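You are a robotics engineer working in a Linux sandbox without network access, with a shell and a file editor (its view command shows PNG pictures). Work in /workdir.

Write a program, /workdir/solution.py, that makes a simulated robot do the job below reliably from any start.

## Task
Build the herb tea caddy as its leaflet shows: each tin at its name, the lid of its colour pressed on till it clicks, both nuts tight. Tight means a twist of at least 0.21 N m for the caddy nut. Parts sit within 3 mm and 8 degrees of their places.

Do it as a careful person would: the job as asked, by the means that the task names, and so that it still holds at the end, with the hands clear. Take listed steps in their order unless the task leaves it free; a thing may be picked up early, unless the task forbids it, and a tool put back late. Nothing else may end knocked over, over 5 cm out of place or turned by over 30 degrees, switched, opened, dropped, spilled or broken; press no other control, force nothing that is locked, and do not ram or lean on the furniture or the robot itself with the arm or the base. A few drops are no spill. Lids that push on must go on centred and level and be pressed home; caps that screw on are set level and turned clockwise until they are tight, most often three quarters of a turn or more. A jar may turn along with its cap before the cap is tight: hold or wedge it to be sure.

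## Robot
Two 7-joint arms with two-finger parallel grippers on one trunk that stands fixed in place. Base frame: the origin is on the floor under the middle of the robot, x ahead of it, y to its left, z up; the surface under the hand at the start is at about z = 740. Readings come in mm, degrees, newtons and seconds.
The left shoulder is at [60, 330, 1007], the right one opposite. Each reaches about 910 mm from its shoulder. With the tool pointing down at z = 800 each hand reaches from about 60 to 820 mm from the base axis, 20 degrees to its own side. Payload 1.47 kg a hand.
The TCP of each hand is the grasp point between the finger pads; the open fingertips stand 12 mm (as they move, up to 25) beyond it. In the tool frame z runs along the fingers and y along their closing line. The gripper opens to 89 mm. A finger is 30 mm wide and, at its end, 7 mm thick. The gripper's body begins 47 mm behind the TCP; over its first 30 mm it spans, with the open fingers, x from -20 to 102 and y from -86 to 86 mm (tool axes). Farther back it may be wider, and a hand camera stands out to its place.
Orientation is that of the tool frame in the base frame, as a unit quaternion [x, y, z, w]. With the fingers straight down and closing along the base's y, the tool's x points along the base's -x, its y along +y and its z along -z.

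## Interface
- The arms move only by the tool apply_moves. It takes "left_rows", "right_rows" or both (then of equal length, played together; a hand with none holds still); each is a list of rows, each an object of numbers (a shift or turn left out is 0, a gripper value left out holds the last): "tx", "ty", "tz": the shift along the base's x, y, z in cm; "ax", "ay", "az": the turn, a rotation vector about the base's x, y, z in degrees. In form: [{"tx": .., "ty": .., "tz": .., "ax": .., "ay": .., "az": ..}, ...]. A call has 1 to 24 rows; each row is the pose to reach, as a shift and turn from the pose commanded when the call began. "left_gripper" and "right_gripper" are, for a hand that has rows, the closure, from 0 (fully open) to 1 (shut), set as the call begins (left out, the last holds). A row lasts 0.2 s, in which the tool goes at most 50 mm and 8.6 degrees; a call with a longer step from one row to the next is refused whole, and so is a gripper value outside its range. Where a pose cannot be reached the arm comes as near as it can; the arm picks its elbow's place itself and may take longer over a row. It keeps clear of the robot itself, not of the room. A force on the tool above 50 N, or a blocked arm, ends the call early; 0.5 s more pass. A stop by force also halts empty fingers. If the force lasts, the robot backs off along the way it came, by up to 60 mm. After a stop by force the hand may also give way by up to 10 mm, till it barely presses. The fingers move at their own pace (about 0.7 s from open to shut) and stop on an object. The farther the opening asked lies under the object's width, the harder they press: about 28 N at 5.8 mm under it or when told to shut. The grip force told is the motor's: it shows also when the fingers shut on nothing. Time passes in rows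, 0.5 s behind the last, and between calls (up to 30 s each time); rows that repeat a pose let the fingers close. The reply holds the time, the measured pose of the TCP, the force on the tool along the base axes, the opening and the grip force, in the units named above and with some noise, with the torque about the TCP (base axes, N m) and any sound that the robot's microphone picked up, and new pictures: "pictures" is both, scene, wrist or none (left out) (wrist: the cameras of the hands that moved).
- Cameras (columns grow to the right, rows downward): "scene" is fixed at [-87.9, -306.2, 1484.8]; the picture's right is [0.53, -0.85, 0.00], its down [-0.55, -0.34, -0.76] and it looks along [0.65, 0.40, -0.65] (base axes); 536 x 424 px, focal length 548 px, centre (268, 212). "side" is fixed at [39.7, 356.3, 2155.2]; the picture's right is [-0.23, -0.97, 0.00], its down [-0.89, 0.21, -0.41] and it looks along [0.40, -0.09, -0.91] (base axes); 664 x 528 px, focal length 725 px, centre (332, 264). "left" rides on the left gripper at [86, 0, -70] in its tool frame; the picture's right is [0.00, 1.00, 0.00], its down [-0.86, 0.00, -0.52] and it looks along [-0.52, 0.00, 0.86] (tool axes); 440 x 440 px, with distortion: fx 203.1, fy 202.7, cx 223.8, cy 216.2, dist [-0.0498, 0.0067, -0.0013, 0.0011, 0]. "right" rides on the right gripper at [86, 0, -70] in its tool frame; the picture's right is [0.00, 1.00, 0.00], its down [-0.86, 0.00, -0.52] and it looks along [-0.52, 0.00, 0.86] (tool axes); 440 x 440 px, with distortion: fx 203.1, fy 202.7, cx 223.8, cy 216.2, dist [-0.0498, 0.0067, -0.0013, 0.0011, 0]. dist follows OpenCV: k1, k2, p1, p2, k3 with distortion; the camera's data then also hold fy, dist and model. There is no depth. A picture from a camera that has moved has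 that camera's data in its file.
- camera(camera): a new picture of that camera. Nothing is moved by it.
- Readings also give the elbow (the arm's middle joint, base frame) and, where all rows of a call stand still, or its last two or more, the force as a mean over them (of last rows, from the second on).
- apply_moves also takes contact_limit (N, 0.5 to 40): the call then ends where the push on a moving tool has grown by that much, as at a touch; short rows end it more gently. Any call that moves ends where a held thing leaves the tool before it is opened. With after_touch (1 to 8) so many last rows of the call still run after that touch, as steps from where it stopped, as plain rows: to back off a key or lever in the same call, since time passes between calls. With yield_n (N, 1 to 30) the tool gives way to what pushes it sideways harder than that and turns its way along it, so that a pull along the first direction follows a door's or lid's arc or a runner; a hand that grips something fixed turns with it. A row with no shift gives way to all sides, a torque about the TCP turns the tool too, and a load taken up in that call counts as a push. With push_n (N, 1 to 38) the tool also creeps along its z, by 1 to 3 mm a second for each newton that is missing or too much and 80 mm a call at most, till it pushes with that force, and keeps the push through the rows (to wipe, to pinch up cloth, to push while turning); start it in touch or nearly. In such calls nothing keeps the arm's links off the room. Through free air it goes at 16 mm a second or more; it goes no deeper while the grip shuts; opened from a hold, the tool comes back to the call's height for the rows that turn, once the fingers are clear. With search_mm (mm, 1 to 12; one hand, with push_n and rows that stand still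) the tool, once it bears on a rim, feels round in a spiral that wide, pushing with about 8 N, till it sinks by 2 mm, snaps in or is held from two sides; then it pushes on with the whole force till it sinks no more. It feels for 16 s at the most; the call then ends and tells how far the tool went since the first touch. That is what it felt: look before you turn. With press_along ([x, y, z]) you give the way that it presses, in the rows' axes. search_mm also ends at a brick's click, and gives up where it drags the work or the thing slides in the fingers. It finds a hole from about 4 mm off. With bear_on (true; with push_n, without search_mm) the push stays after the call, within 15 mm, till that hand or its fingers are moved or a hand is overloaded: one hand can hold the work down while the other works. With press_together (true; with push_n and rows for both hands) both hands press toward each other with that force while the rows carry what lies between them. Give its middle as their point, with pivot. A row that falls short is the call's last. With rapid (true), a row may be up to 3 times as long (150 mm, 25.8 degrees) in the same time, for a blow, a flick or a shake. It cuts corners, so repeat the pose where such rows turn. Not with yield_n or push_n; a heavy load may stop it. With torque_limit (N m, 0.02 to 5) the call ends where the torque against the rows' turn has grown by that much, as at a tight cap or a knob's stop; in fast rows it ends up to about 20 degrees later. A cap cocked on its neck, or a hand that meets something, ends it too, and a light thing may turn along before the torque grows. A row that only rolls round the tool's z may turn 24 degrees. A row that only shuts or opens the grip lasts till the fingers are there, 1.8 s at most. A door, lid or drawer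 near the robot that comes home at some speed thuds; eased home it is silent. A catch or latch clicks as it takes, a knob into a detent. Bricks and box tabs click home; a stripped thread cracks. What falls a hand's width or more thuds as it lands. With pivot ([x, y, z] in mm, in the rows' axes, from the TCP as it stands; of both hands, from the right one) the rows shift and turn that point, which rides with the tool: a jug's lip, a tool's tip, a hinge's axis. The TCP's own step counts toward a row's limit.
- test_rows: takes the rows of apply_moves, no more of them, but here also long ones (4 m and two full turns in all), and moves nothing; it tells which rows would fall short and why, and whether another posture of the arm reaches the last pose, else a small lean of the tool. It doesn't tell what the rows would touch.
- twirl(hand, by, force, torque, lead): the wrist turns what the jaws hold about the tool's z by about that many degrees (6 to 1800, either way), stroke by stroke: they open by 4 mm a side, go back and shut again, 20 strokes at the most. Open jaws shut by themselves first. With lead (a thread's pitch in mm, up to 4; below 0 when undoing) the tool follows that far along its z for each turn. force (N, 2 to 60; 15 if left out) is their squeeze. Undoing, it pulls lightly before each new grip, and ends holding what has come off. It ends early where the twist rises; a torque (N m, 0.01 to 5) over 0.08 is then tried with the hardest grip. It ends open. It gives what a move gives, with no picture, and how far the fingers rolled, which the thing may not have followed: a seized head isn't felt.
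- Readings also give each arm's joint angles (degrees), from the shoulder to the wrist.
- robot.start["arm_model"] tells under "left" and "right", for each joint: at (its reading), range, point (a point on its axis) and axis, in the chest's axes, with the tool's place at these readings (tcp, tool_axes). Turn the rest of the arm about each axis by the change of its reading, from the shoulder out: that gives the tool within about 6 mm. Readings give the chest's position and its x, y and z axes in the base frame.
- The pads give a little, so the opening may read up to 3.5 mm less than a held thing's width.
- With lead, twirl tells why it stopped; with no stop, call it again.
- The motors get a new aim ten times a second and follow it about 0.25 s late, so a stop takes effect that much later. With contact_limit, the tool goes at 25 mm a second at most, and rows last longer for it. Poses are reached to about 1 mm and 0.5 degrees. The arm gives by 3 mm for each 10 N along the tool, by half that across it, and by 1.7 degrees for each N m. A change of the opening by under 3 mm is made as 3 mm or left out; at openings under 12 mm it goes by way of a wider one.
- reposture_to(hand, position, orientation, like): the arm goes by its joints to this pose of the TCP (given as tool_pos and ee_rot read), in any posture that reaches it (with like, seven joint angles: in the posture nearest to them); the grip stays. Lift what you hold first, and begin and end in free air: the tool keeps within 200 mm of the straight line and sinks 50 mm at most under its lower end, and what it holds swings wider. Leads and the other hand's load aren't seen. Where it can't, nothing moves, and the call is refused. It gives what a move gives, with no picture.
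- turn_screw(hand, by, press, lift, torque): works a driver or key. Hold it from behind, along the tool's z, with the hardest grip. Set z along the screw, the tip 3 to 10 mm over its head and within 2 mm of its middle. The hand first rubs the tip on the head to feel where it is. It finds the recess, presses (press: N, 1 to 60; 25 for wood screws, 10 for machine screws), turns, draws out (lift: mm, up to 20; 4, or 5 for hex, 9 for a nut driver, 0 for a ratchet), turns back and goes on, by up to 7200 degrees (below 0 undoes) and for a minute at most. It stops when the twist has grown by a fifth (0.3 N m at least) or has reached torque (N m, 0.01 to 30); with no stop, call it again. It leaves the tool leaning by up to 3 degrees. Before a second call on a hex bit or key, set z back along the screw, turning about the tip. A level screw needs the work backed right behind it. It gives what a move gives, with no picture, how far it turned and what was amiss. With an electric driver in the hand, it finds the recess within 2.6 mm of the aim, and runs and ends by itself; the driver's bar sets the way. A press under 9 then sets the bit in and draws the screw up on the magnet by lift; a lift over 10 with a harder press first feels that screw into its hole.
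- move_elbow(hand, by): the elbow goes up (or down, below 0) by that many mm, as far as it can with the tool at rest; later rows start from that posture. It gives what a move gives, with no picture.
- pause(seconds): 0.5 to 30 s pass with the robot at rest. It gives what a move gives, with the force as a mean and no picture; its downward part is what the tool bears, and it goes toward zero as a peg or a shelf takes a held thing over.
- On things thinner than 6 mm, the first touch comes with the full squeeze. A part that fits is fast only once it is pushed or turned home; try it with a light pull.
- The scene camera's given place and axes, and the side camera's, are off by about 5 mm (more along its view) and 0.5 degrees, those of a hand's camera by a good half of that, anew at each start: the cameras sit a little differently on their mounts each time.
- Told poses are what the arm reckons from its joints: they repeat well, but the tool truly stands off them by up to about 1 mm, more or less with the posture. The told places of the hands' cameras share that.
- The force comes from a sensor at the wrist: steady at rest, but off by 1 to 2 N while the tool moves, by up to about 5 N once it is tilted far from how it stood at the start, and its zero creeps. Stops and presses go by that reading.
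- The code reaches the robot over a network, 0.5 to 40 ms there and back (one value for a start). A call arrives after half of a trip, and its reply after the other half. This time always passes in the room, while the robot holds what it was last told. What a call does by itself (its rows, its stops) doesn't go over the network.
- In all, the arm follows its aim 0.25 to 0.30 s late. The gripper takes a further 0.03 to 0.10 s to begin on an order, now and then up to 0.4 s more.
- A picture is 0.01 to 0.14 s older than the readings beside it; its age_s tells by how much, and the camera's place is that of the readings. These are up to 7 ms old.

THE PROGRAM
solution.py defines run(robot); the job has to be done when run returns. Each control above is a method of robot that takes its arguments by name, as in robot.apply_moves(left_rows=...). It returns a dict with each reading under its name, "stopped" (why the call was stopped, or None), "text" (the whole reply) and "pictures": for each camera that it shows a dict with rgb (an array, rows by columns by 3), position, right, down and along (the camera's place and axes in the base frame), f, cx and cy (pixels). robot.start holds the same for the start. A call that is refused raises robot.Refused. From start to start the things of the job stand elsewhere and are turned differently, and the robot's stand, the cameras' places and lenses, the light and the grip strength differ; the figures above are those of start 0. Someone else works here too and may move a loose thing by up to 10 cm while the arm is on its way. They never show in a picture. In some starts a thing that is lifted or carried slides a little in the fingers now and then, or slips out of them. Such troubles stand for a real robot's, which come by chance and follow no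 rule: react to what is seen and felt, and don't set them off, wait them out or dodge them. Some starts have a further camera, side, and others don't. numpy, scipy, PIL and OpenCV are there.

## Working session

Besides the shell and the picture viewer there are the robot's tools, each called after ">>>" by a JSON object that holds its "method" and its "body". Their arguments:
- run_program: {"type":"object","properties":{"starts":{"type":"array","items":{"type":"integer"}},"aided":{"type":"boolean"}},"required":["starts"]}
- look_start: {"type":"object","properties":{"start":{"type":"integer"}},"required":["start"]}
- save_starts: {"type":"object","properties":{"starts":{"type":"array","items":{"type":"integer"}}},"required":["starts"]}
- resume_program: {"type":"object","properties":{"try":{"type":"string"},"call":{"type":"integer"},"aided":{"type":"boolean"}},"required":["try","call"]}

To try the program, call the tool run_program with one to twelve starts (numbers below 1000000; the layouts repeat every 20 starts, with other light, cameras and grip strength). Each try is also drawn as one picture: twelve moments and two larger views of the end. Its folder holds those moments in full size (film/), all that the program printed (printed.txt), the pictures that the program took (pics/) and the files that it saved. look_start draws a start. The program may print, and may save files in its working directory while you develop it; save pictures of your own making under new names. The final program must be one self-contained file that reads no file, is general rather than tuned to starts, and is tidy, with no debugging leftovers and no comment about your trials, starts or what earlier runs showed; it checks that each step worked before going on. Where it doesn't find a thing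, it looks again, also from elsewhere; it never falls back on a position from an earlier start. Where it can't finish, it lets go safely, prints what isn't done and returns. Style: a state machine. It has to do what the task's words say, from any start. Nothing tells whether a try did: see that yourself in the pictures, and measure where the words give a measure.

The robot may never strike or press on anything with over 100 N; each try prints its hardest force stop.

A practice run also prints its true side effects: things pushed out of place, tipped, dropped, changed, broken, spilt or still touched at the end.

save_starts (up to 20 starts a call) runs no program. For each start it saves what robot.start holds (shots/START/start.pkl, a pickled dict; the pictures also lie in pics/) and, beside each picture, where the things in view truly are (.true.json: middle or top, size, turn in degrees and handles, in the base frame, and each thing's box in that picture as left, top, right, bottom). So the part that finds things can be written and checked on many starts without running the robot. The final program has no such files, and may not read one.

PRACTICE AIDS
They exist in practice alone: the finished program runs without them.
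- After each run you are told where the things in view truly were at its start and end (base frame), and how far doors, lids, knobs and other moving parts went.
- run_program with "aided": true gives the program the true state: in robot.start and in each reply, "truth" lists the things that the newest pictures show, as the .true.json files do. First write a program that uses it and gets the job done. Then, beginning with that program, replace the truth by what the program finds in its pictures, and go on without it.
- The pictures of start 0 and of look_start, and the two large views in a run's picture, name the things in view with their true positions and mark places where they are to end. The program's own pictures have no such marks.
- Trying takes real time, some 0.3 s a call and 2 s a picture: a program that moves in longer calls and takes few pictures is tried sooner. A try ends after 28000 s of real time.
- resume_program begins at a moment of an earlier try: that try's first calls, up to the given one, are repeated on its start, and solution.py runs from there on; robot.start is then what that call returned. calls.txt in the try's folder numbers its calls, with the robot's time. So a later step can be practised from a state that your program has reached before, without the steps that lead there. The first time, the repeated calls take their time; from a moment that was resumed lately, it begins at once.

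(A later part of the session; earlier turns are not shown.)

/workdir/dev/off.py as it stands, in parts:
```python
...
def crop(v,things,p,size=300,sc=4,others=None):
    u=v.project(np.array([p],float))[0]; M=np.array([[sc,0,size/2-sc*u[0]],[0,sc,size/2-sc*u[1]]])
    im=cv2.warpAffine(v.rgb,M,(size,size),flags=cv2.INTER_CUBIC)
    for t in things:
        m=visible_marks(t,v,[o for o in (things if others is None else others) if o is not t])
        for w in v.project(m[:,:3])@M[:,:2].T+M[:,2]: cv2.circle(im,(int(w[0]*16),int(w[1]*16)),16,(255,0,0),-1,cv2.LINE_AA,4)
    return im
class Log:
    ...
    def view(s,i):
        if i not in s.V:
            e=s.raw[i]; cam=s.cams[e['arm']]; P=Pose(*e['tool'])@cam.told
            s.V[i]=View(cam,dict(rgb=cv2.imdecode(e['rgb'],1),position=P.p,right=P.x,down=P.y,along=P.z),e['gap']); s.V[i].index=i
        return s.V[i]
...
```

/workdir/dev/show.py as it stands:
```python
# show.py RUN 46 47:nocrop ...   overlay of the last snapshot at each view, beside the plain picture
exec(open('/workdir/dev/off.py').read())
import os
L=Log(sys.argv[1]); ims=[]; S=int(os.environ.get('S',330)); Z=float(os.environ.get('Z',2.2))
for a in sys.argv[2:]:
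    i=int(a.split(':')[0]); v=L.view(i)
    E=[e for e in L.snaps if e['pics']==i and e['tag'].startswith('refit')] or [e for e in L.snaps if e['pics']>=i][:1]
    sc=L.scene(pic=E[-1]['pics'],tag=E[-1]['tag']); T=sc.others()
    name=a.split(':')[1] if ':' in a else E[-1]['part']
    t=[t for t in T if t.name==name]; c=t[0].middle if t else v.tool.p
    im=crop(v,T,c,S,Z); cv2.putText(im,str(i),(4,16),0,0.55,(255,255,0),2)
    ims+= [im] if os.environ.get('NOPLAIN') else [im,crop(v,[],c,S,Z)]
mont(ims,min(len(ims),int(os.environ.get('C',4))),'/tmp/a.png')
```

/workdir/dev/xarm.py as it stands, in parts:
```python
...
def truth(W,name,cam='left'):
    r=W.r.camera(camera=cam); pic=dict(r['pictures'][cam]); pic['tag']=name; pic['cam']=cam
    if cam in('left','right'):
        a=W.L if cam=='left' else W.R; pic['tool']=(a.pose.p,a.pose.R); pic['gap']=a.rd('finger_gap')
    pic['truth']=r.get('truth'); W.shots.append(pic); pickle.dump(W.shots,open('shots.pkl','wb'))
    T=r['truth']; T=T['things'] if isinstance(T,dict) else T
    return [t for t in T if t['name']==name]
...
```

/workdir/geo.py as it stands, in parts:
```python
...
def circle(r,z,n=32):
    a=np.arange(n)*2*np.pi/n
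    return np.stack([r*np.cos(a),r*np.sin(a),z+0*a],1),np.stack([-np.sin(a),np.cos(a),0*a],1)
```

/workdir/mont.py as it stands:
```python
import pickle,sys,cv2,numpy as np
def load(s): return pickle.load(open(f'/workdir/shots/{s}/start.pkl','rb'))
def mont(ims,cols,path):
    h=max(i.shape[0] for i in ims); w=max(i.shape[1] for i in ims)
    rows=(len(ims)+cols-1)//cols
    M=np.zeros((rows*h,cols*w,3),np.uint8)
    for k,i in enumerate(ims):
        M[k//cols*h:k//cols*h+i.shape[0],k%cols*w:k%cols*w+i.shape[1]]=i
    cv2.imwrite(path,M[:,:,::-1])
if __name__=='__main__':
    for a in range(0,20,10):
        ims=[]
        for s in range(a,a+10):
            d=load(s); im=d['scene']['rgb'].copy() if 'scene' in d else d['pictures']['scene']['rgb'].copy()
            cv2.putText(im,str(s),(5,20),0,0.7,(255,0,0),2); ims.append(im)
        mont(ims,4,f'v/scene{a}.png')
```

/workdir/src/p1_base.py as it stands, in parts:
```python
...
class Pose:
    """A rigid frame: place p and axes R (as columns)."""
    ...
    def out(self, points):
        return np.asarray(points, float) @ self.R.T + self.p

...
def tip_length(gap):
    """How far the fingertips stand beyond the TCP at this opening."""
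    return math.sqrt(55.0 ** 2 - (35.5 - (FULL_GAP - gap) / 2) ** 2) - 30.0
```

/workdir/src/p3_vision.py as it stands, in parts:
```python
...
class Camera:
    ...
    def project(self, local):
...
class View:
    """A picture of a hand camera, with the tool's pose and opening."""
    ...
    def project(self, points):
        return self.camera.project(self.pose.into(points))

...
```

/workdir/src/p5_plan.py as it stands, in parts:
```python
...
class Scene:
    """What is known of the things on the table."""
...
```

View /tmp/a.png

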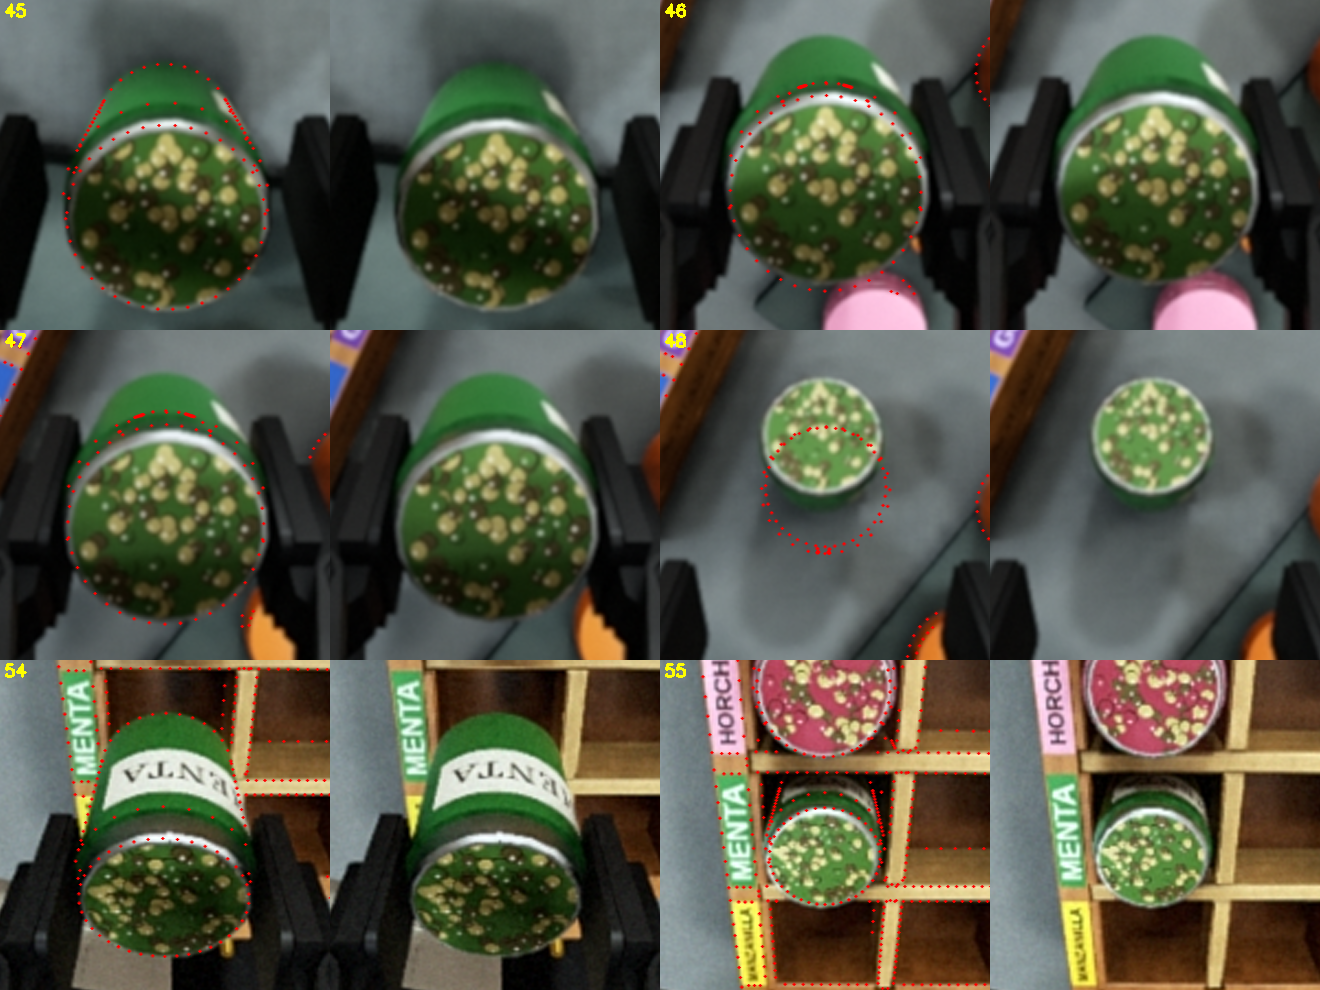

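```bash
cd /workdir && ./lg 021_start31 'LOCATE: long' 42; export OMP_NUM_THREADS=1 OPENBLAS_NUM_THREADS=1; Z=0.9 S=400 NOPLAIN=1 C=3 python dev/show.py 021_start31 15 16 17 18 19 20
```

```text
LOCATE: long divider  (t 55)
plan long divider left tool [663.1 607.2 794.3|88.1/1.3] tw243 slack60 pitch0 gap28 spot None 0.0s
#34 l n22 {gr0.68} -> [646.6 503.9 878.7|25.5/0.7] F[0.0, -0.5, -0.3] T0.00 g28.1/0 
#35 l n10 {gr0.68} -> [662.1 606.0 863.3|88.1/1.3] F[-0.2, -0.1, -0.1] T-0.01 g28.1/0 
refit long divider v15(15) ok e0.75 c0.99 d[ 0.3  0.  -0.8] r[ 0.4  0.2 -0.1] -> [663.5 607.3 786.8|88.0/1.6]
PICK: long divider  (t 92)
#37 l n2  -> [663.4 605.1 863.4|87.9/1.6] F[-0.2, -0.1, 0.0] T-0.01 g28.1/0 
#38 l n18 {cl4} -> [663.0 607.2 794.3|88.5/1.7] F[-0.3, 0.1, 0.2] T0.01 g28.1/0 row 18 TOUCH
#39 l n1 {cl4} -> [664.7 607.5 793.8|87.9/1.9] F[-0.1, 0.4, 0.6] T0.03 g28.1/0 
refit long divider v16(16) FAIL e0.15 c0.75 d[0. 0. 0.] r[0. 0. 0.] -> [663.5 607.3 786.8|88.0/1.6]
refit long divider v16(1) ok e0.59 c0.95 d[ 1.4 -1.2 -0.1] r[ 0.  -0.1  0.1] -> [665.0 606.2 786.7|88.1/1.7]
#41 l n1 {cl4} -> [664.4 605.9 794.1|88.0/1.9] F[-0.7, 1.3, 2.4] T0.08 g28.1/0 
#42 l n2 {gr1.0} -> [664.2 604.7 793.8|88.1/1.5] F[-1.1, -1.1, 1.7] T0.04 g8.1/28 
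#43 l n7  -> [664.2 605.6 863.2|87.9/1.6] F[-0.1, 0.0, -0.4] T0.00 g8.1/28 
AIM: long divider  (t 103)
#44 l n17  -> [608.6 261.9 857.4|13.1/0.6] F[-0.2, -0.1, -0.4] T-0.01 g8.1/28 
refit long divider v17(1) ok e0.63 c0.69 d[-8.2  1.1 -0.2] r[-0.  -9.3  0.5] -> [601.8 261.0 850.7|12.6/9.2]
refit box v17(1) ok e0.86 c0.86 d[-0.1 -0.3  0. ] r[ 0. -0.  0.] -> [608.8 261.7 789.6|-166.7/0.1]
#46 l n7  -> [615.4 264.7 857.7|14.1/9.5] F[-0.2, -0.2, -0.3] T0.00 g8.1/28 
refit long divider v18(1) ok e0.62 c0.70 d[-10.1   0.1   0.5] r[-0.  -2.5  0.1] -> [600.5 261.8 847.7|13.5/2.7]
refit box v18(1) ok e0.82 c0.87 d[0.1 0.1 0. ] r[-0. -0. -0.] -> [608.8 261.8 789.6|-166.7/0.1]
#48 l n6  -> [625.1 266.6 861.3|13.9/11.7] F[-0.2, -0.1, -0.3] T-0.01 g8.1/28 
refit long divider v19(1) ok e0.67 c0.63 d[-5.6  0.4 17.2] r[ 0.  23.9 -0.4] -> [608.1 263.2 832.9|13.6/23.5]
refit box v19(1) ok e0.84 c0.87 d[-0.   0.1  0. ] r[-0. -0. -0.] -> [608.8 261.9 789.6|-166.8/0.1]
#50 l n10  -> [635.2 270.0 868.9|13.3/11.7] F[-0.1, -0.1, -0.2] T-0.02 g8.1/28 
refit long divider v20(1) ok e0.59 c0.79 d[ 3.8 -0.3 10.4] r[-0.  11.4 -0. ] -> [610.0 265.1 838.9|13.1/11.4]
refit box v20(1) ok e0.85 c0.86 d[-0.2  0.1  0. ] r[ 0. -0.  0.] -> [608.6 262.0 789.6|-166.7/0.1]
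!!TROUBLE it does not come to rest over its place
long divider: it does not come to rest over its place
RECOVER: long divider  (t 115)
#52 l n3  -> [636.1 269.8 913.9|13.3/11.6] F[0.1, -0.2, 0.2] T-0.02 g8.1/28 
AIM: long divider  (t 116)
#53 l n5  -> [639.7 270.8 873.5|13.4/23.2] F[-0.2, 0.0, 0.0] T0.00 g8.1/28 
refit long divider v21(1) ok e0.51 c0.74 d[ 3.7 -0.4  6.6] r[0.1 9.1 0.1] -> [609.9 264.9 841.9|13.1/8.9]
refit box v21(1) ok e0.83 c0.85 d[ 0.2 -0.5  0. ] r[0. 0. 0.] -> [608.8 261.5 789.6|-166.7/0.1]
SET_ASIDE: long divider  (t 118)
AIM: long divider  (t 118)
#55 l n18  -> [526.1 430.2 872.8|98.0/32.4] F[-0.1, 0.0, -0.1] T0.00 g8.1/28 
refit long divider v22(1) ok e0.66 c0.63 d[-8.9  0.3 -3.6] r[  0.1 -13.3   0.2] -> [532.7 390.3 854.1|97.6/13.3]
#57 l n7  -> [526.0 429.7 874.7|98.2/19.2] F[0.0, 0.1, 0.1] T-0.01 g8.1/28 
refit long divider v23(1) ok e0.68 c0.63 d[-1.   0.1 -1. ] r[0.  0.3 0. ] -> [532.0 394.7 848.4|97.5/0.4]
SET_DOWN: long divider  (t 126)
```

View /tmp/a.png

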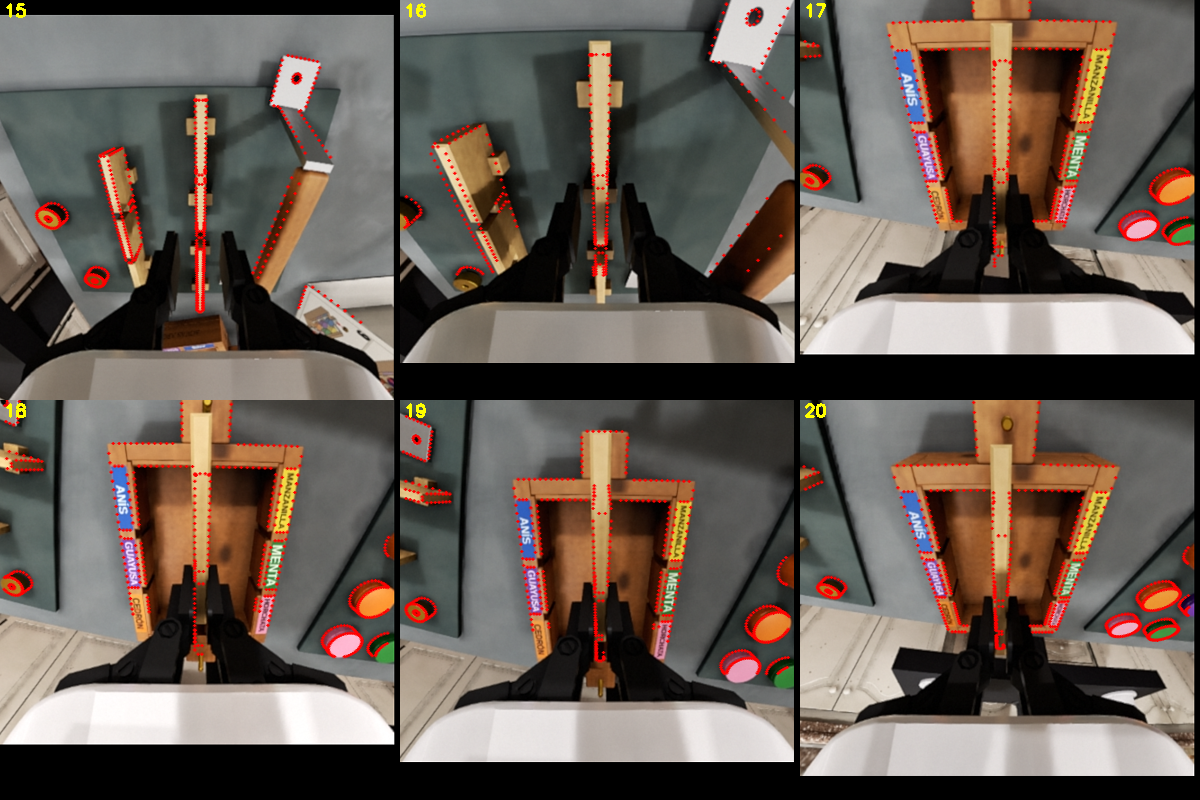

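```bash
cd /workdir && ./lg 021_start31 'find long' 3; ./lg 021_start33 'LOCATE: first cross' 36; echo; ./lg 021_start34 'PICK: long' 52
```

```text
find long divider e0.72 c0.89 [663.2 607.3 787.5|88.1/1.3] 2s
find first cross divider e0.75 c0.96 [583.6 601.2 788.4|88.2/0.3] 1s
find second cross divider e0.83 c0.92 [659.5 497.6 785.3|88.0/0.2] 2s
LOCATE: first cross divider  (t 137)
plan first cross divider left tool [666.7 477.3 792.3|91.5/0.5] tw258 slack97 pitch0 gap28 spot None 0.0s
#61 l n13 {gr0.68} -> [666.0 477.6 862.3|91.8/0.5] F[0.2, 0.0, -0.3] T0.01 g27.7/0 
refit first cross divider v21(15) ok e0.92 c0.95 d[-0.2 -0.2  0.3] r[ 0.2 -0.6  0.2] -> [667.2 451.1 785.9|91.7/1.1]
PICK: first cross divider  (t 141)
#63 l n2  -> [664.9 476.2 862.5|91.6/1.3] F[0.1, 0.1, -0.3] T0.00 g27.7/0 
#64 l n18 {cl4} -> [666.9 477.5 792.4|91.6/1.4] F[0.1, 0.2, 0.1] T0.01 g27.7/0 
refit first cross divider v22(16) ok e0.50 c0.85 d[-0.1 -0.2  0.2] r[ 0.3 -0.2  0.1] -> [667.2 450.9 786.0|91.8/1.4]
#66 l n2 {gr1.0} -> [666.5 477.5 792.2|91.8/1.2] F[0.3, 0.2, 0.1] T0.01 g8.2/28 
#67 l n7  -> [666.2 478.0 862.4|91.8/1.2] F[0.1, 0.3, -0.5] T0.00 g8.2/28 
AIM: first cross divider  (t 150)
#68 l n22  -> [661.7 238.1 867.3|-43.2/0.2] F[0.4, -0.1, -0.3] T0.00 g8.2/27 
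#69 l n8  -> [660.7 179.3 855.7|-77.2/0.5] F[-0.1, 0.1, -0.5] T0.01 g8.2/28 
refit first cross divider v23(1) ok e0.71 c0.60 d[0.3 0.7 1.5] r[-0.   3.1  0.2] -> [655.0 207.0 847.8|-77.4/3.2]
refit box v23(1) ok e0.86 c0.76 d[0.2 0.5 0. ] r[-0.  0. -0.] -> [625.7 198.6 789.7|13.0/0.1]
INSERT: first cross divider  (t 157)
#71 l n4  -> [662.1 179.7 844.0|-76.7/3.9] F[-0.1, 0.0, -0.3] T0.00 g8.2/28 
#72 l n21 {cl4} -> [661.2 179.1 828.7|-76.7/3.9] F[0.3, -0.2, -0.5] T0.00 g8.2/29 row 9 TOUCH
#73 l n22 {'push_n': 3} -> [662.1 179.1 826.5|-76.8/3.8] F[-0.1, -0.2, 3.2] T0.02 g8.2/28 
#74 l n14 {cl4} -> [662.1 179.4 815.0|-76.8/4.0] F[-0.6, -0.6, 0.6] T0.03 g8.2/27 row 8 TOUCH
#75 l n22 {'push_n': 3} -> [662.0 180.3 814.9|-76.8/3.3] F[-0.7, -0.6, 2.9] T-0.02 g8.2/28 
#76 l n10 {cl4} -> [661.7 180.1 808.8|-76.8/3.7] F[0.4, -0.4, 1.4] T-0.01 g8.2/28 row 6 TOUCH
#77 l n22 {'push_n': 3} -> [661.2 179.1 807.8|-76.7/3.7] F[1.0, -0.6, 2.4] T-0.12 g8.2/28 
#78 l n7 {cl4} -> [661.2 178.7 805.8|-76.7/3.6] F[0.2, 0.2, 0.3] T-0.01 g8.2/28 row 4 TOUCH
#79 l n22 {'push_n': 3} -> [661.6 180.1 805.4|-76.8/3.9] F[-1.9, 0.0, 3.2] T-0.09 g8.2/28 
#80 l n6 {cl4} -> [661.5 180.1 805.4|-76.7/3.7] F[-0.3, -0.5, 0.7] T-0.01 g8.2/28 row 2 TOUCH
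!!TROUBLE it does not go in
first cross divider: it does not go in
RECOVER: first cross divider  (t 187)
#81 l n3  -> [661.9 179.8 872.9|-76.7/3.7] F[0.2, 0.2, -0.3] T0.01 g8.2/27 
AIM: first cross divider  (t 188)
#82 l n4  -> [661.1 180.1 855.6|-76.7/3.7] F[0.1, -0.1, -0.6] T0.00 g8.2/28 
refit first cross divider v24(1) ok e0.54 c0.60 d[-3.   0.1 -1. ] r[-0.  -1.9  0.1] -> [654.0 210.7 850.6|-77.1/1.8]
refit box v24(1) ok e0.86 c0.83 d[-0.  0.  0.] r[-0.  0.  0.] -> [625.7 198.6 789.7|13.0/0.1]
INSERT: first cross divider  (t 189)
#84 l n4  -> [662.9 177.1 843.7|-76.7/1.7] F[0.0, 0.1, -0.3] T0.00 g8.2/28 

PICK: long divider  (t 93)
#37 l n2  -> [539.6 511.0 862.9|90.1/0.8] F[-0.3, -0.3, -0.2] T-0.01 g28.0/0 
#38 l n18 {cl4} -> [538.6 510.9 792.5|90.1/0.8] F[0.1, -0.1, -0.1] T-0.01 g28.0/0 
refit long divider v16(16) ok e0.30 c0.89 d[0.2 0.  0.3] r[ 0.2  0.3 -0.1] -> [538.7 510.9 786.1|90.0/1.0]
#40 l n2 {gr1.0} -> [539.0 510.8 792.8|90.2/0.8] F[1.3, -0.2, -0.1] T-0.02 g8.0/28 
#41 l n7  -> [538.6 510.5 845.6|90.2/0.8] F[0.1, -0.1, -0.3] T-0.01 g0.0/23 row 6 the held thing left the tool; the commanded pose is now the measured one
!!TROUBLE the long divider left the fingers
long divider: the long divider left the fingers
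RECOVER: long divider  (t 101)
#42 l n2 {gr0.91} -> [538.5 510.4 846.1|90.2/0.8] F[0.2, -0.2, -0.2] T-0.01 g8.0/0 
#43 l n2  -> [538.8 510.7 864.5|90.2/0.8] F[0.3, -0.1, -0.2] T0.00 g8.0/0 
SEARCH: long divider  (t 103)
#44 l n22 {gr0.0} -> [538.3 510.8 962.4|-61.8/0.3] F[-0.1, 0.1, -0.7] T0.00 g88.5/0 
#45 l n5 {gr0.0} -> [538.7 510.2 979.7|-89.4/0.2] F[0.1, 0.0, -0.3] T-0.01 g88.5/0 
#47 l n17 {gr0.0} -> [538.7 510.5 979.8|20.6/0.3] F[0.1, 0.0, -0.5] T-0.01 g88.5/0 
#49 l n17 {gr0.0} -> [537.8 510.8 980.4|130.8/0.3] F[0.1, -0.1, -0.5] T0.00 g88.5/0 
refit box v19(3) ok e0.83 c0.74 d[ 0.1 -0.6 -0. ] r[0.  0.  0.1] -> [516.9 206.1 789.9|93.5/0.1]
find long divider e0.91 c0.91 [538.6 510.8 784.9|90.2/0.2] 1s
LOCATE: long divider  (t 118)
plan long divider left tool [538.6 510.8 791.7|90.2/0.2] tw250 slack206 pitch0 gap28 spot None 0.0s
#51 l n7 {gr0.68} -> [539.2 510.5 862.2|90.4/0.5] F[0.3, 0.0, -0.4] T-0.01 g27.5/0 
refit long divider v20(4) ok e0.93 c0.93 d[ 0.  -0.   0.2] r[-0.   0.5  0. ] -> [538.6 510.8 785.1|90.3/0.7]
PICK: long divider  (t 120)
#53 l n2  -> [539.1 510.3 861.1|89.8/0.8] F[0.3, 0.0, -0.2] T0.00 g27.5/0 
#54 l n18 {cl4} -> [539.2 511.3 792.1|90.5/0.8] F[0.1, 0.0, -0.2] T0.00 g27.5/0 
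refit long divider v21(5) ok e0.53 c0.89 d[0.2 0.1 0.6] r[ 0.1  0.3 -0. ] -> [538.8 510.9 785.6|90.2/1.1]
#56 l n2 {gr1.0} -> [539.2 511.1 791.9|90.4/0.7] F[1.0, -0.6, -0.1] T-0.06 g8.0/28 
#57 l n7  -> [539.1 511.5 862.9|90.5/0.8] F[0.1, 0.0, -0.8] T-0.01 g8.0/28 
AIM: long divider  (t 129)
#58 l n22  -> [522.1 275.1 866.8|-45.5/0.1] F[-0.1, -0.2, -0.4] T-0.02 g8.0/28 
#59 l n9  -> [515.7 205.8 856.0|-86.4/0.3] F[0.2, -0.1, -0.5] T-0.01 g8.0/28 
refit long divider v22(1) ok e0.76 c0.84 d[0.  0.6 9. ] r[0.  0.8 0.1] -> [515.3 207.7 840.3|-86.4/0.7]
refit box v22(1) ok e0.82 c0.88 d[-0.5  0.9  0. ] r[-0.  -0.  -0.1] -> [516.4 207.0 789.9|93.4/0.1]
#61 l n6  -> [517.9 207.0 865.5|-86.5/0.6] F[-0.1, -0.2, -0.6] T-0.01 g8.0/28 
refit long divider v23(1) ok e0.76 c0.79 d[1.3 0.1 0.9] r[ 0.  -1.5 -0. ] -> [517.7 207.9 849.0|-86.5/1.3]
refit box v23(1) ok e0.78 c0.88 d[0.2 0.1 0. ] r[-0. -0. -0.] -> [516.6 207.1 789.9|93.4/0.1]
INSERT: long divider  (t 138)
#63 l n4  -> [516.9 207.9 854.0|-87.0/0.5] F[0.0, -0.2, -0.8] T-0.01 g8.0/28 
#64 l n21 {cl4} -> [517.5 208.2 832.7|-86.4/0.5] F[-0.2, 0.2, -0.5] T-0.01 g8.0/28 row 11 TOUCH
#65 l n22 {'push_n': 3} -> [517.1 206.7 832.3|-86.7/1.1] F[0.2, -2.4, 2.6] T0.00 g8.0/28 
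#66 l n13 {cl4} -> [516.6 207.4 831.0|-86.5/0.8] F[0.1, -0.2, -0.3] T-0.01 g8.0/28 row 3 TOUCH
#67 l n22 {'push_n': 3} -> [517.2 209.6 829.1|-87.0/0.3] F[-0.4, 0.3, 1.9] T0.02 g8.0/28 
#68 l n12 {cl4} -> [518.1 208.5 818.5|-86.3/0.8] F[-0.2, -0.5, 0.3] T0.01 g8.0/28 row 8 TOUCH
#69 l n22 {'push_n': 3} -> [516.8 208.6 815.7|-87.0/0.7] F[0.1, 1.3, 2.2] T-0.10 g8.0/28 
#70 l n6 {cl4} -> [516.7 208.7 815.8|-86.8/0.6] F[-0.3, -0.1, 1.0] T0.02 g8.0/28 row 2 TOUCH
#71 l n22 {'push_n': 3} -> [517.3 208.1 813.6|-86.6/0.8] F[0.2, 0.6, 2.0] T-0.05 g8.0/28 
#72 l n5 {cl4} -> [517.4 207.6 812.3|-86.6/1.0] F[-0.3, -0.6, 0.1] T0.00 g8.0/28 row 3 TOUCH
!!TROUBLE it does not go in
long divider: it does not go in
RECOVER: long divider  (t 168)
#73 l n3  -> [517.4 207.7 883.8|-86.6/1.0] F[0.2, 0.0, -0.5] T-0.02 g8.0/28 
AIM: long divider  (t 169)
```

```bash
cd /workdir && cat > dev/inhand.py <<'EOF'
exec(open('/workdir/dev/off.py').read())
import os
ims=[]
for run in sys.argv[1:]:
    L=Log(run); prev=None
    for k,e in enumerate(L.L):
        if e['kind']=='snap' and e['tag']=='pick': prev='pick'
        if e['kind']=='refit' and tuple(e['slack'][:2])==(4,.3) and prev:
            prev=None
            if os.environ.get('K','') not in e['name']: continue
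            sc=Scene(); t=[t for t in sc.parts if t.name==e['name']][0]; t.pose=Pose(*e['before']); v=L.view(e['views'][-1])
            im=crop(v,[t],v.tool.out([15,0,0]),int(os.environ.get('S',480)),float(os.environ.get('Z',1.6)))
            if 'divider' in t.name: im=np.ascontiguousarray(im[:,170:-170])
            cv2.putText(im,'%d v%d'%(L.start,v.index),(4,16),0,0.5,(255,255,0),2); ims.append(im)
mont(ims,int(os.environ.get('C',9)),'/tmp/a.png')
EOF
export OMP_NUM_THREADS=1 OPENBLAS_NUM_THREADS=1; K=divider python dev/inhand.py 018 021_start0 021_start33 021_start34 021_start35
```

```text
(no output)
```

View /tmp/a.png

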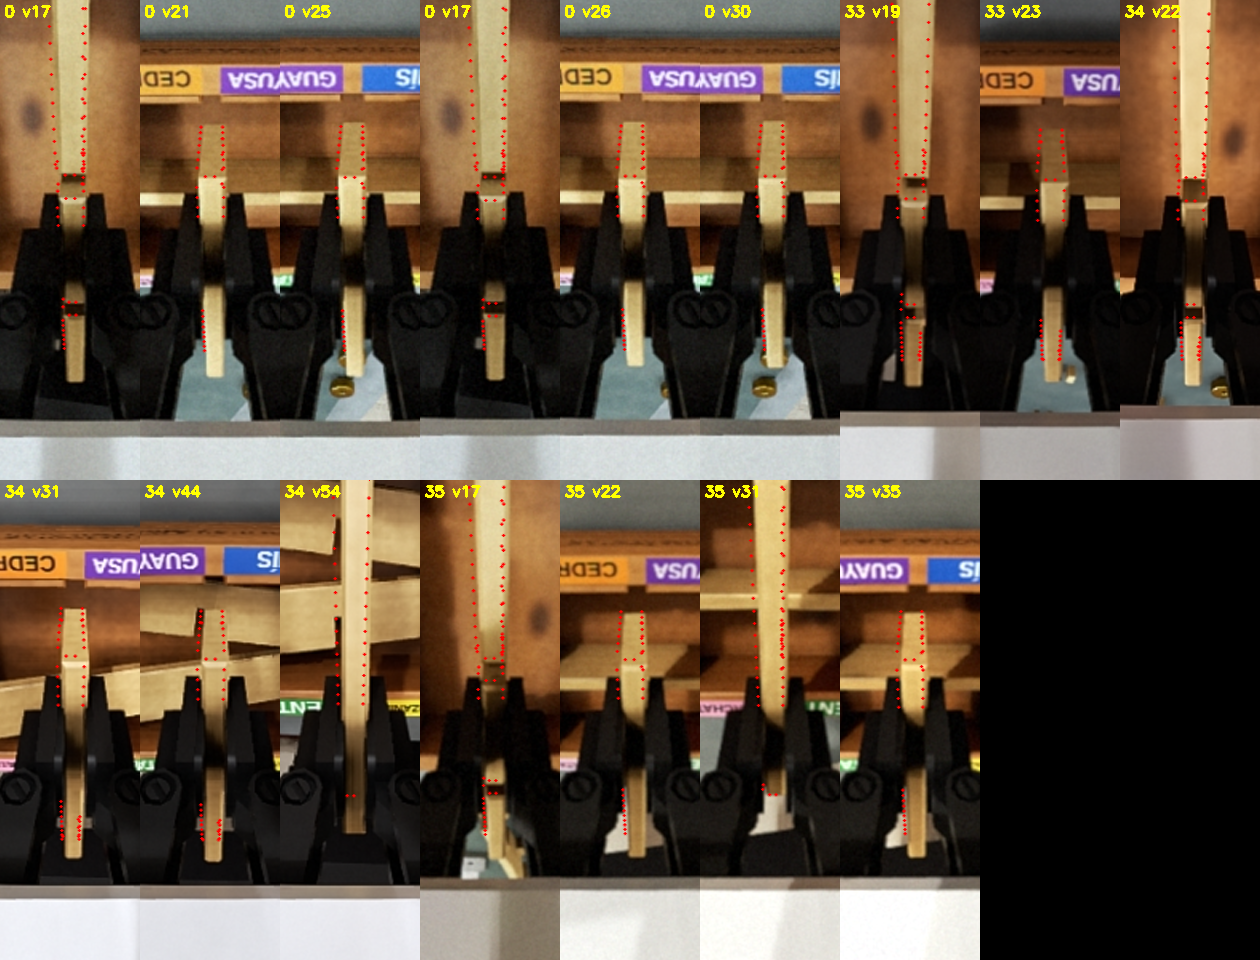

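```bash
cd /workdir && export OMP_NUM_THREADS=1 OPENBLAS_NUM_THREADS=1; K=tin S=260 Z=1.8 C=5 python dev/inhand.py 021_start0 021_start35; python - <<'EOF'
import pickle
T=pickle.load(open('/workdir/truth.pkl','rb'))
for q in T[0]: print(q['name'],{k:v for k,v in q.items() if k in('size','dims')}) if q['name'] in('long divider','cross divider','mint tin','green tin lid','caddy handle','herb caddy box') else 0
print(T[0][1])
EOF
./lg 021_start35 'AIM: pink' 30
```

```text
herb caddy box {'size': [272.0, 148.0, 69.0]}
long divider {'size': [179.0, 8.0, 37.0]}
cross divider {'size': [119.0, 8.0, 37.0]}
cross divider {'size': [119.0, 8.0, 37.0]}
mint tin {'size': [46.0, 46.0, 60.0]}
caddy handle {'size': [272.0, 32.0, 82.0]}
green tin lid {'size': [49.0, 49.0, 14.0]}
{'name': 'long divider', 'centre': [547.0, 523.0, 767.0], 'size': [179.0, 8.0, 37.0], 'yaw': -89.0, 'tilt': 0, 'foot_top_z': [749.0, 786.0], 'box': [322, 197, 429, 212]}
AIM: pink tin  (t 291)
#143 l n16  -> [695.8 310.1 865.6|-2.0/15.9] F[-0.6, 0.4, -0.6] T-0.02 g45.6/27 
refit pink tin v39(1) ok e0.69 c0.78 d[-1.9  0.8  0. ] r[-0.1 -0.4 -0. ] -> [699.9 311.6 878.2|178.1/0.4]
SET_DOWN: pink tin  (t 295)
#145 l n3  -> [697.0 311.6 821.3|-2.0/16.1] F[-0.5, 0.2, -0.3] T0.00 g45.6/28 
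#146 l n15 {cl3} -> [697.0 310.9 796.4|-1.6/16.4] F[-0.3, 0.2, 0.0] T-0.01 g45.6/28 row 13 TOUCH
#147 l n2 {gr0.26} -> [697.0 311.0 796.4|-1.6/16.4] F[-0.6, 0.3, -0.4] T-0.01 g65.3/0 
#148 l n6  -> [677.0 311.6 863.5|-1.6/16.4] F[-0.6, 0.1, -0.2] T-0.01 g65.3/0 
refit pink tin v40(1) ok e0.82 c0.92 d[ 2.2  2.7 -1.3] r[-0.2 -0.2 -0.5] -> [701.9 312.7 807.4|178.0/0.4]
LOCATE: pink tin  (t 302)
plan pink tin left tool [701.9 312.7 811.6|-2.0/0.4] tw180 slack77 pitch0 gap66 spot None 0.1s
#150 l n4 {gr0.26} -> [702.1 312.4 881.1|-1.9/0.3] F[-0.2, 0.5, 0.1] T0.00 g65.3/0 
refit pink tin v41(2) ok e0.80 c0.78 d[-0.2  0.1  1.3] r[-0.2 -0.4 -0. ] -> [701.7 312.8 808.8|178.0/0.8]
PICK: pink tin  (t 304)
#152 l n2  -> [701.0 312.8 883.1|-1.9/0.7] F[-0.4, 0.2, -0.2] T0.01 g65.3/0 
#153 l n18 {cl4} -> [700.6 313.4 812.9|-1.9/0.8] F[-0.3, 0.2, -0.2] T0.00 g65.3/0 
refit pink tin v42(3) ok e0.69 c0.85 d[ 0.1 -0.1  0.4] r[-0.1  0.3 -0. ] -> [701.8 312.8 809.2|178.0/0.6]
#155 l n2 {gr1.0} -> [701.0 312.9 813.7|-2.1/1.2] F[-0.7, 0.2, 2.1] T0.00 g45.6/27 
#156 l n7  -> [701.1 313.1 882.6|-2.1/1.2] F[-0.4, 0.2, -1.1] T0.00 g45.6/28 
AIM: pink tin  (t 313)
#157 l n11  -> [547.1 170.0 886.7|-15.9/0.3] F[-0.3, 0.2, -0.9] T0.00 g45.6/28 
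refit pink tin v43(1) ok e0.55 c0.69 d[-4.8  0.2  2.9] r[-0.  -3.7  0. ] -> [545.2 172.5 879.7|164.2/3.9]
refit box v43(1) ok e0.92 c0.86 d[ 0.3 -0.  -0. ] r[-0. -0.  0.] -> [560.8 103.5 789.3|74.1/0.1]
#159 l n10  -> [550.5 166.9 889.5|-46.0/4.2] F[-0.5, 0.2, -0.8] T0.00 g45.6/28 
refit pink tin v44(1) ok e0.59 c0.76 d[-2.4  0.3  4.5] r[-0.1  4.9 -0. ] -> [548.4 171.6 877.9|134.0/5.0]
refit box v44(1) ok e0.91 c0.87 d[-0.2 -0.   0. ] r[-0.  0. -0.] -> [560.6 103.5 789.3|74.0/0.1]
#161 l n8  -> [554.3 167.2 893.2|-31.2/1.3] F[-0.3, 0.3, -0.3] T0.00 g45.6/28 
refit pink tin v45(1) ok e0.58 c0.91 d[ 2.4  0.4 -6.1] r[-0.1  0.2  0. ] -> [552.5 170.1 888.2|148.8/0.4]
refit box v45(1) ok e0.92 c0.87 d[0.  0.1 0. ] r[-0.  0.  0.] -> [560.6 103.5 789.3|74.0/0.1]
#163 l n6  -> [551.6 169.1 887.1|-15.7/0.8] F[-0.3, 0.5, -0.7] T0.01 g45.6/28 
```

View /tmp/a.png

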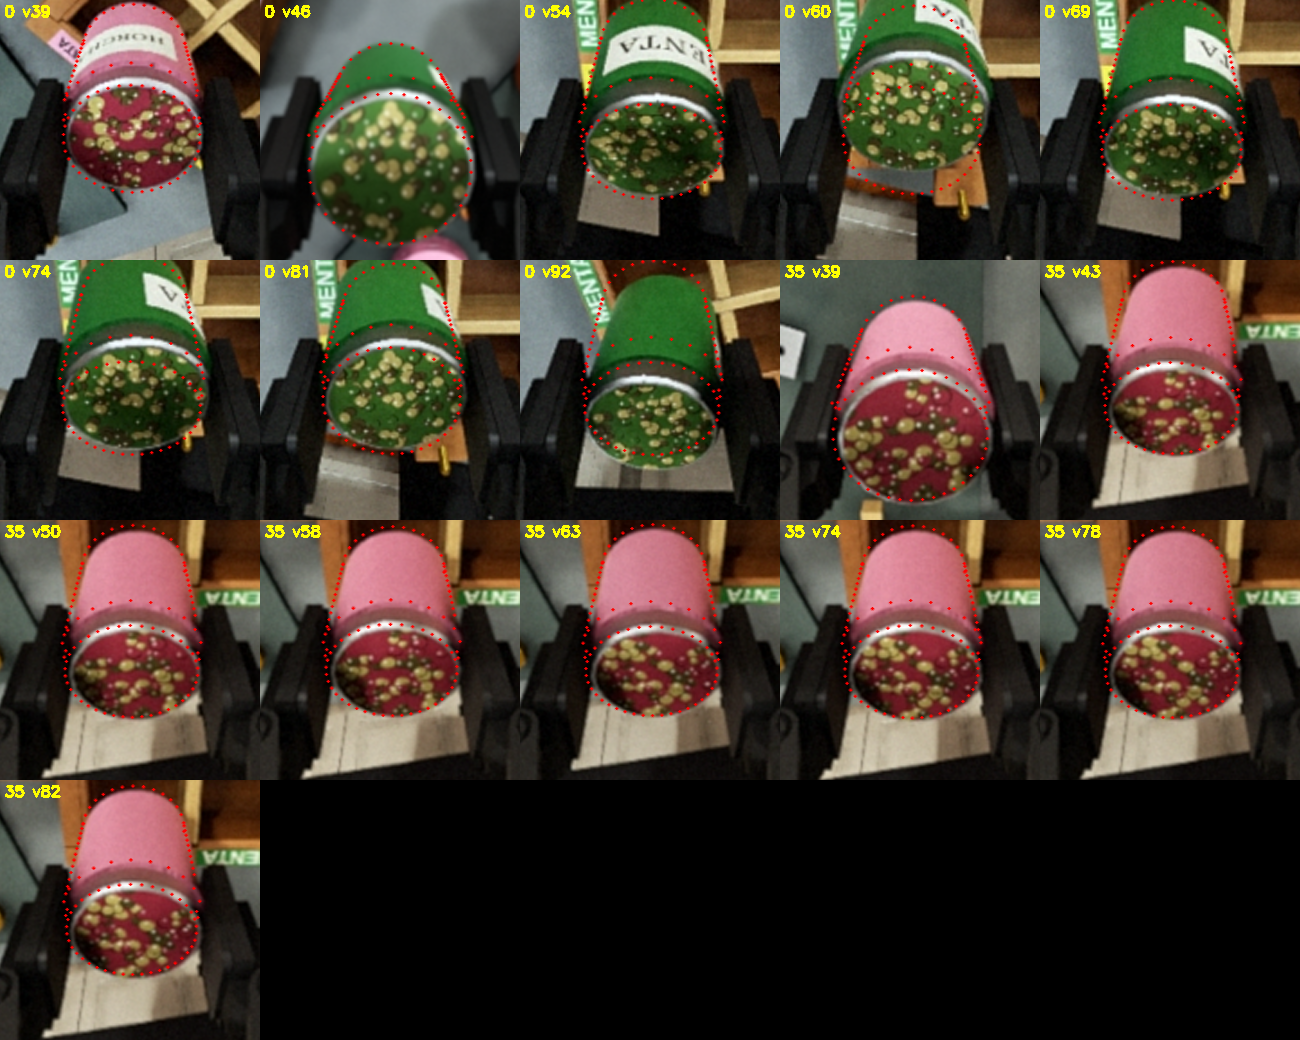

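```bash
cd /workdir && cat > dev/t2.py <<'EOF'
exec(open('/workdir/dev/off.py').read())
ims=[]
for run,i,g in (('021_start35',40,0),('021_start0',48,0),('021_start35',9,0),('021_start35',39,0)):
    L=Log(run); v=L.view(i); gap=L.raw[i]['gap']; tip=tip_length(gap)
    vv=View(v.camera,dict(rgb=np.uint8(255*(v.rgb/255.)**0.5),position=(v.tool@v.camera.told).p,right=(v.tool@v.camera.told).x,down=(v.tool@v.camera.told).y,along=(v.tool@v.camera.told).z),gap)
    for s in (-1,1):
        c=v.tool.out([0,s*gap/2,tip-20]); u=v.project(c[None])[0]; sc=4;size=(330,480)
        M=np.array([[sc,0,size[0]/2-sc*u[0]],[0,sc,size[1]/2-sc*u[1]]]); im=cv2.warpAffine(vv.rgb,M,size,flags=cv2.INTER_CUBIC)
        P=[(x,s*(gap/2+dy),tip-dz) for x in (-15,15) for dy in (0,7) for dz in (0,10,20,30)]
        for w in v.project(v.tool.out(P))@M[:,:2].T+M[:,2]: cv2.circle(im,(int(w[0]*16),int(w[1]*16)),24,(255,0,0),-1,cv2.LINE_AA,4)
        cv2.putText(im,'%.0f'%gap,(4,16),0,0.5,(255,255,0),2); ims.append(im)
mont(ims,4,'/tmp/a.png')
EOF
export OMP_NUM_THREADS=1 OPENBLAS_NUM_THREADS=1; python dev/t2.py
```

```text
(no output)
```

View /tmp/a.png

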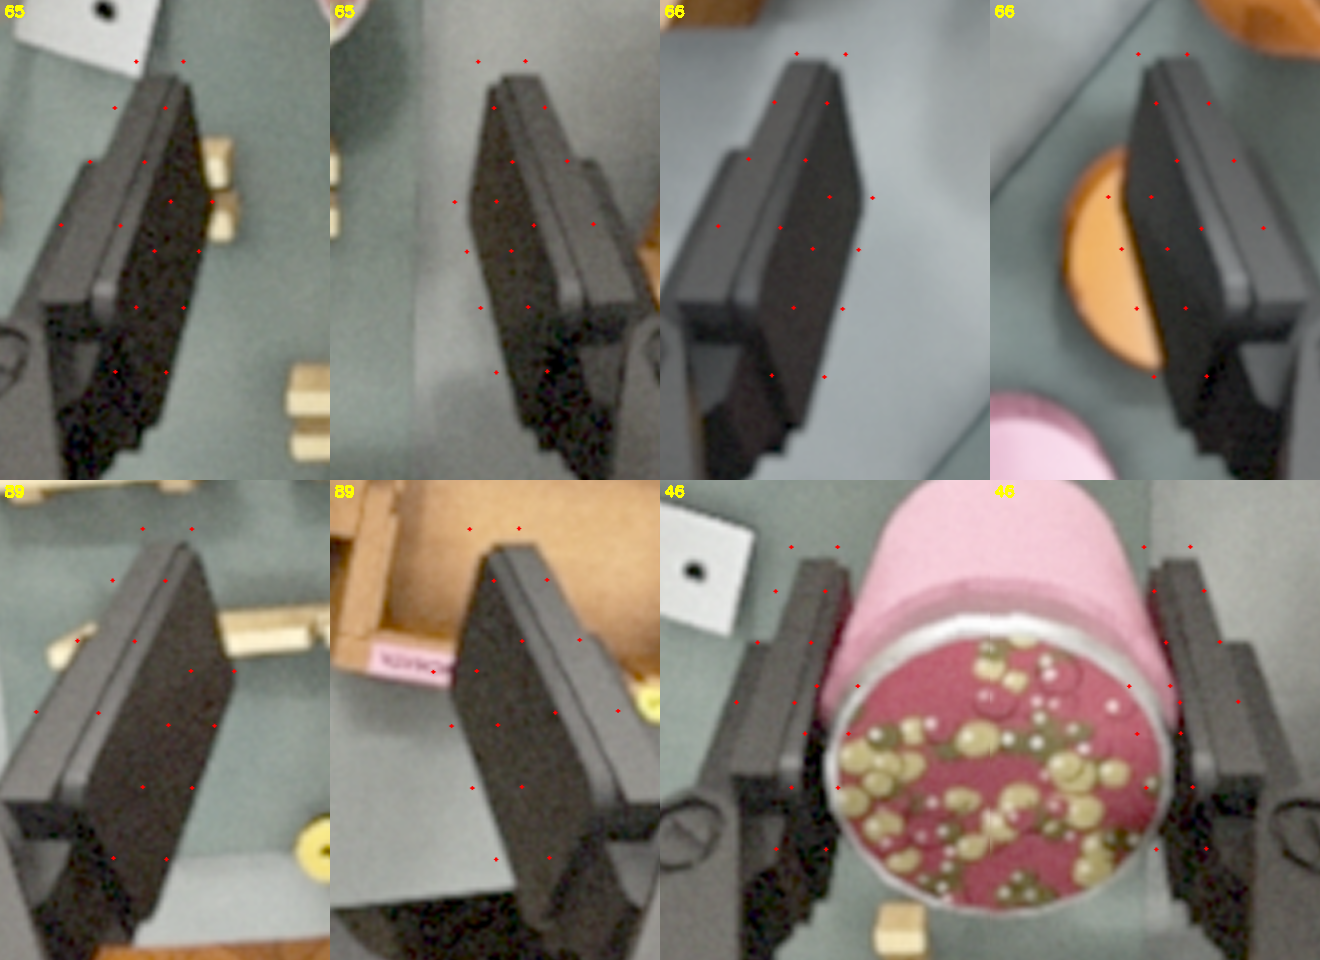

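```bash
cd /workdir && cat > dev/pairs.py <<'EOF'
exec(open('/workdir/dev/off.py').read())
import os
ims=[]
for run in sys.argv[1:]:
    L=Log(run); prev=None
    for k,e in enumerate(L.L):
        if e['kind']=='snap' and e['tag']=='pick': prev=e['pics']
        if e['kind']=='refit' and tuple(e['slack'][:2])==(4,.3) and prev:
            if os.environ.get('K','') in e['name'] and e['views'][-1]==prev+1:
                a,b=[cv2.cvtColor(crop(v,[],v.tool.out([0,0,5]),260,1.7),cv2.COLOR_RGB2GRAY) for v in (L.view(prev),L.view(prev+1))]
                im=np.dstack([a,b,b]); cv2.putText(im,'%d v%d'%(L.start,prev),(4,16),0,0.5,(255,255,0),2); ims.append(im)
            prev=None
mont(ims,5,'/tmp/a.png')
EOF
export OMP_NUM_THREADS=1 OPENBLAS_NUM_THREADS=1; K=tin python dev/pairs.py 021_start0 021_start35
```

```text
(no output)
```

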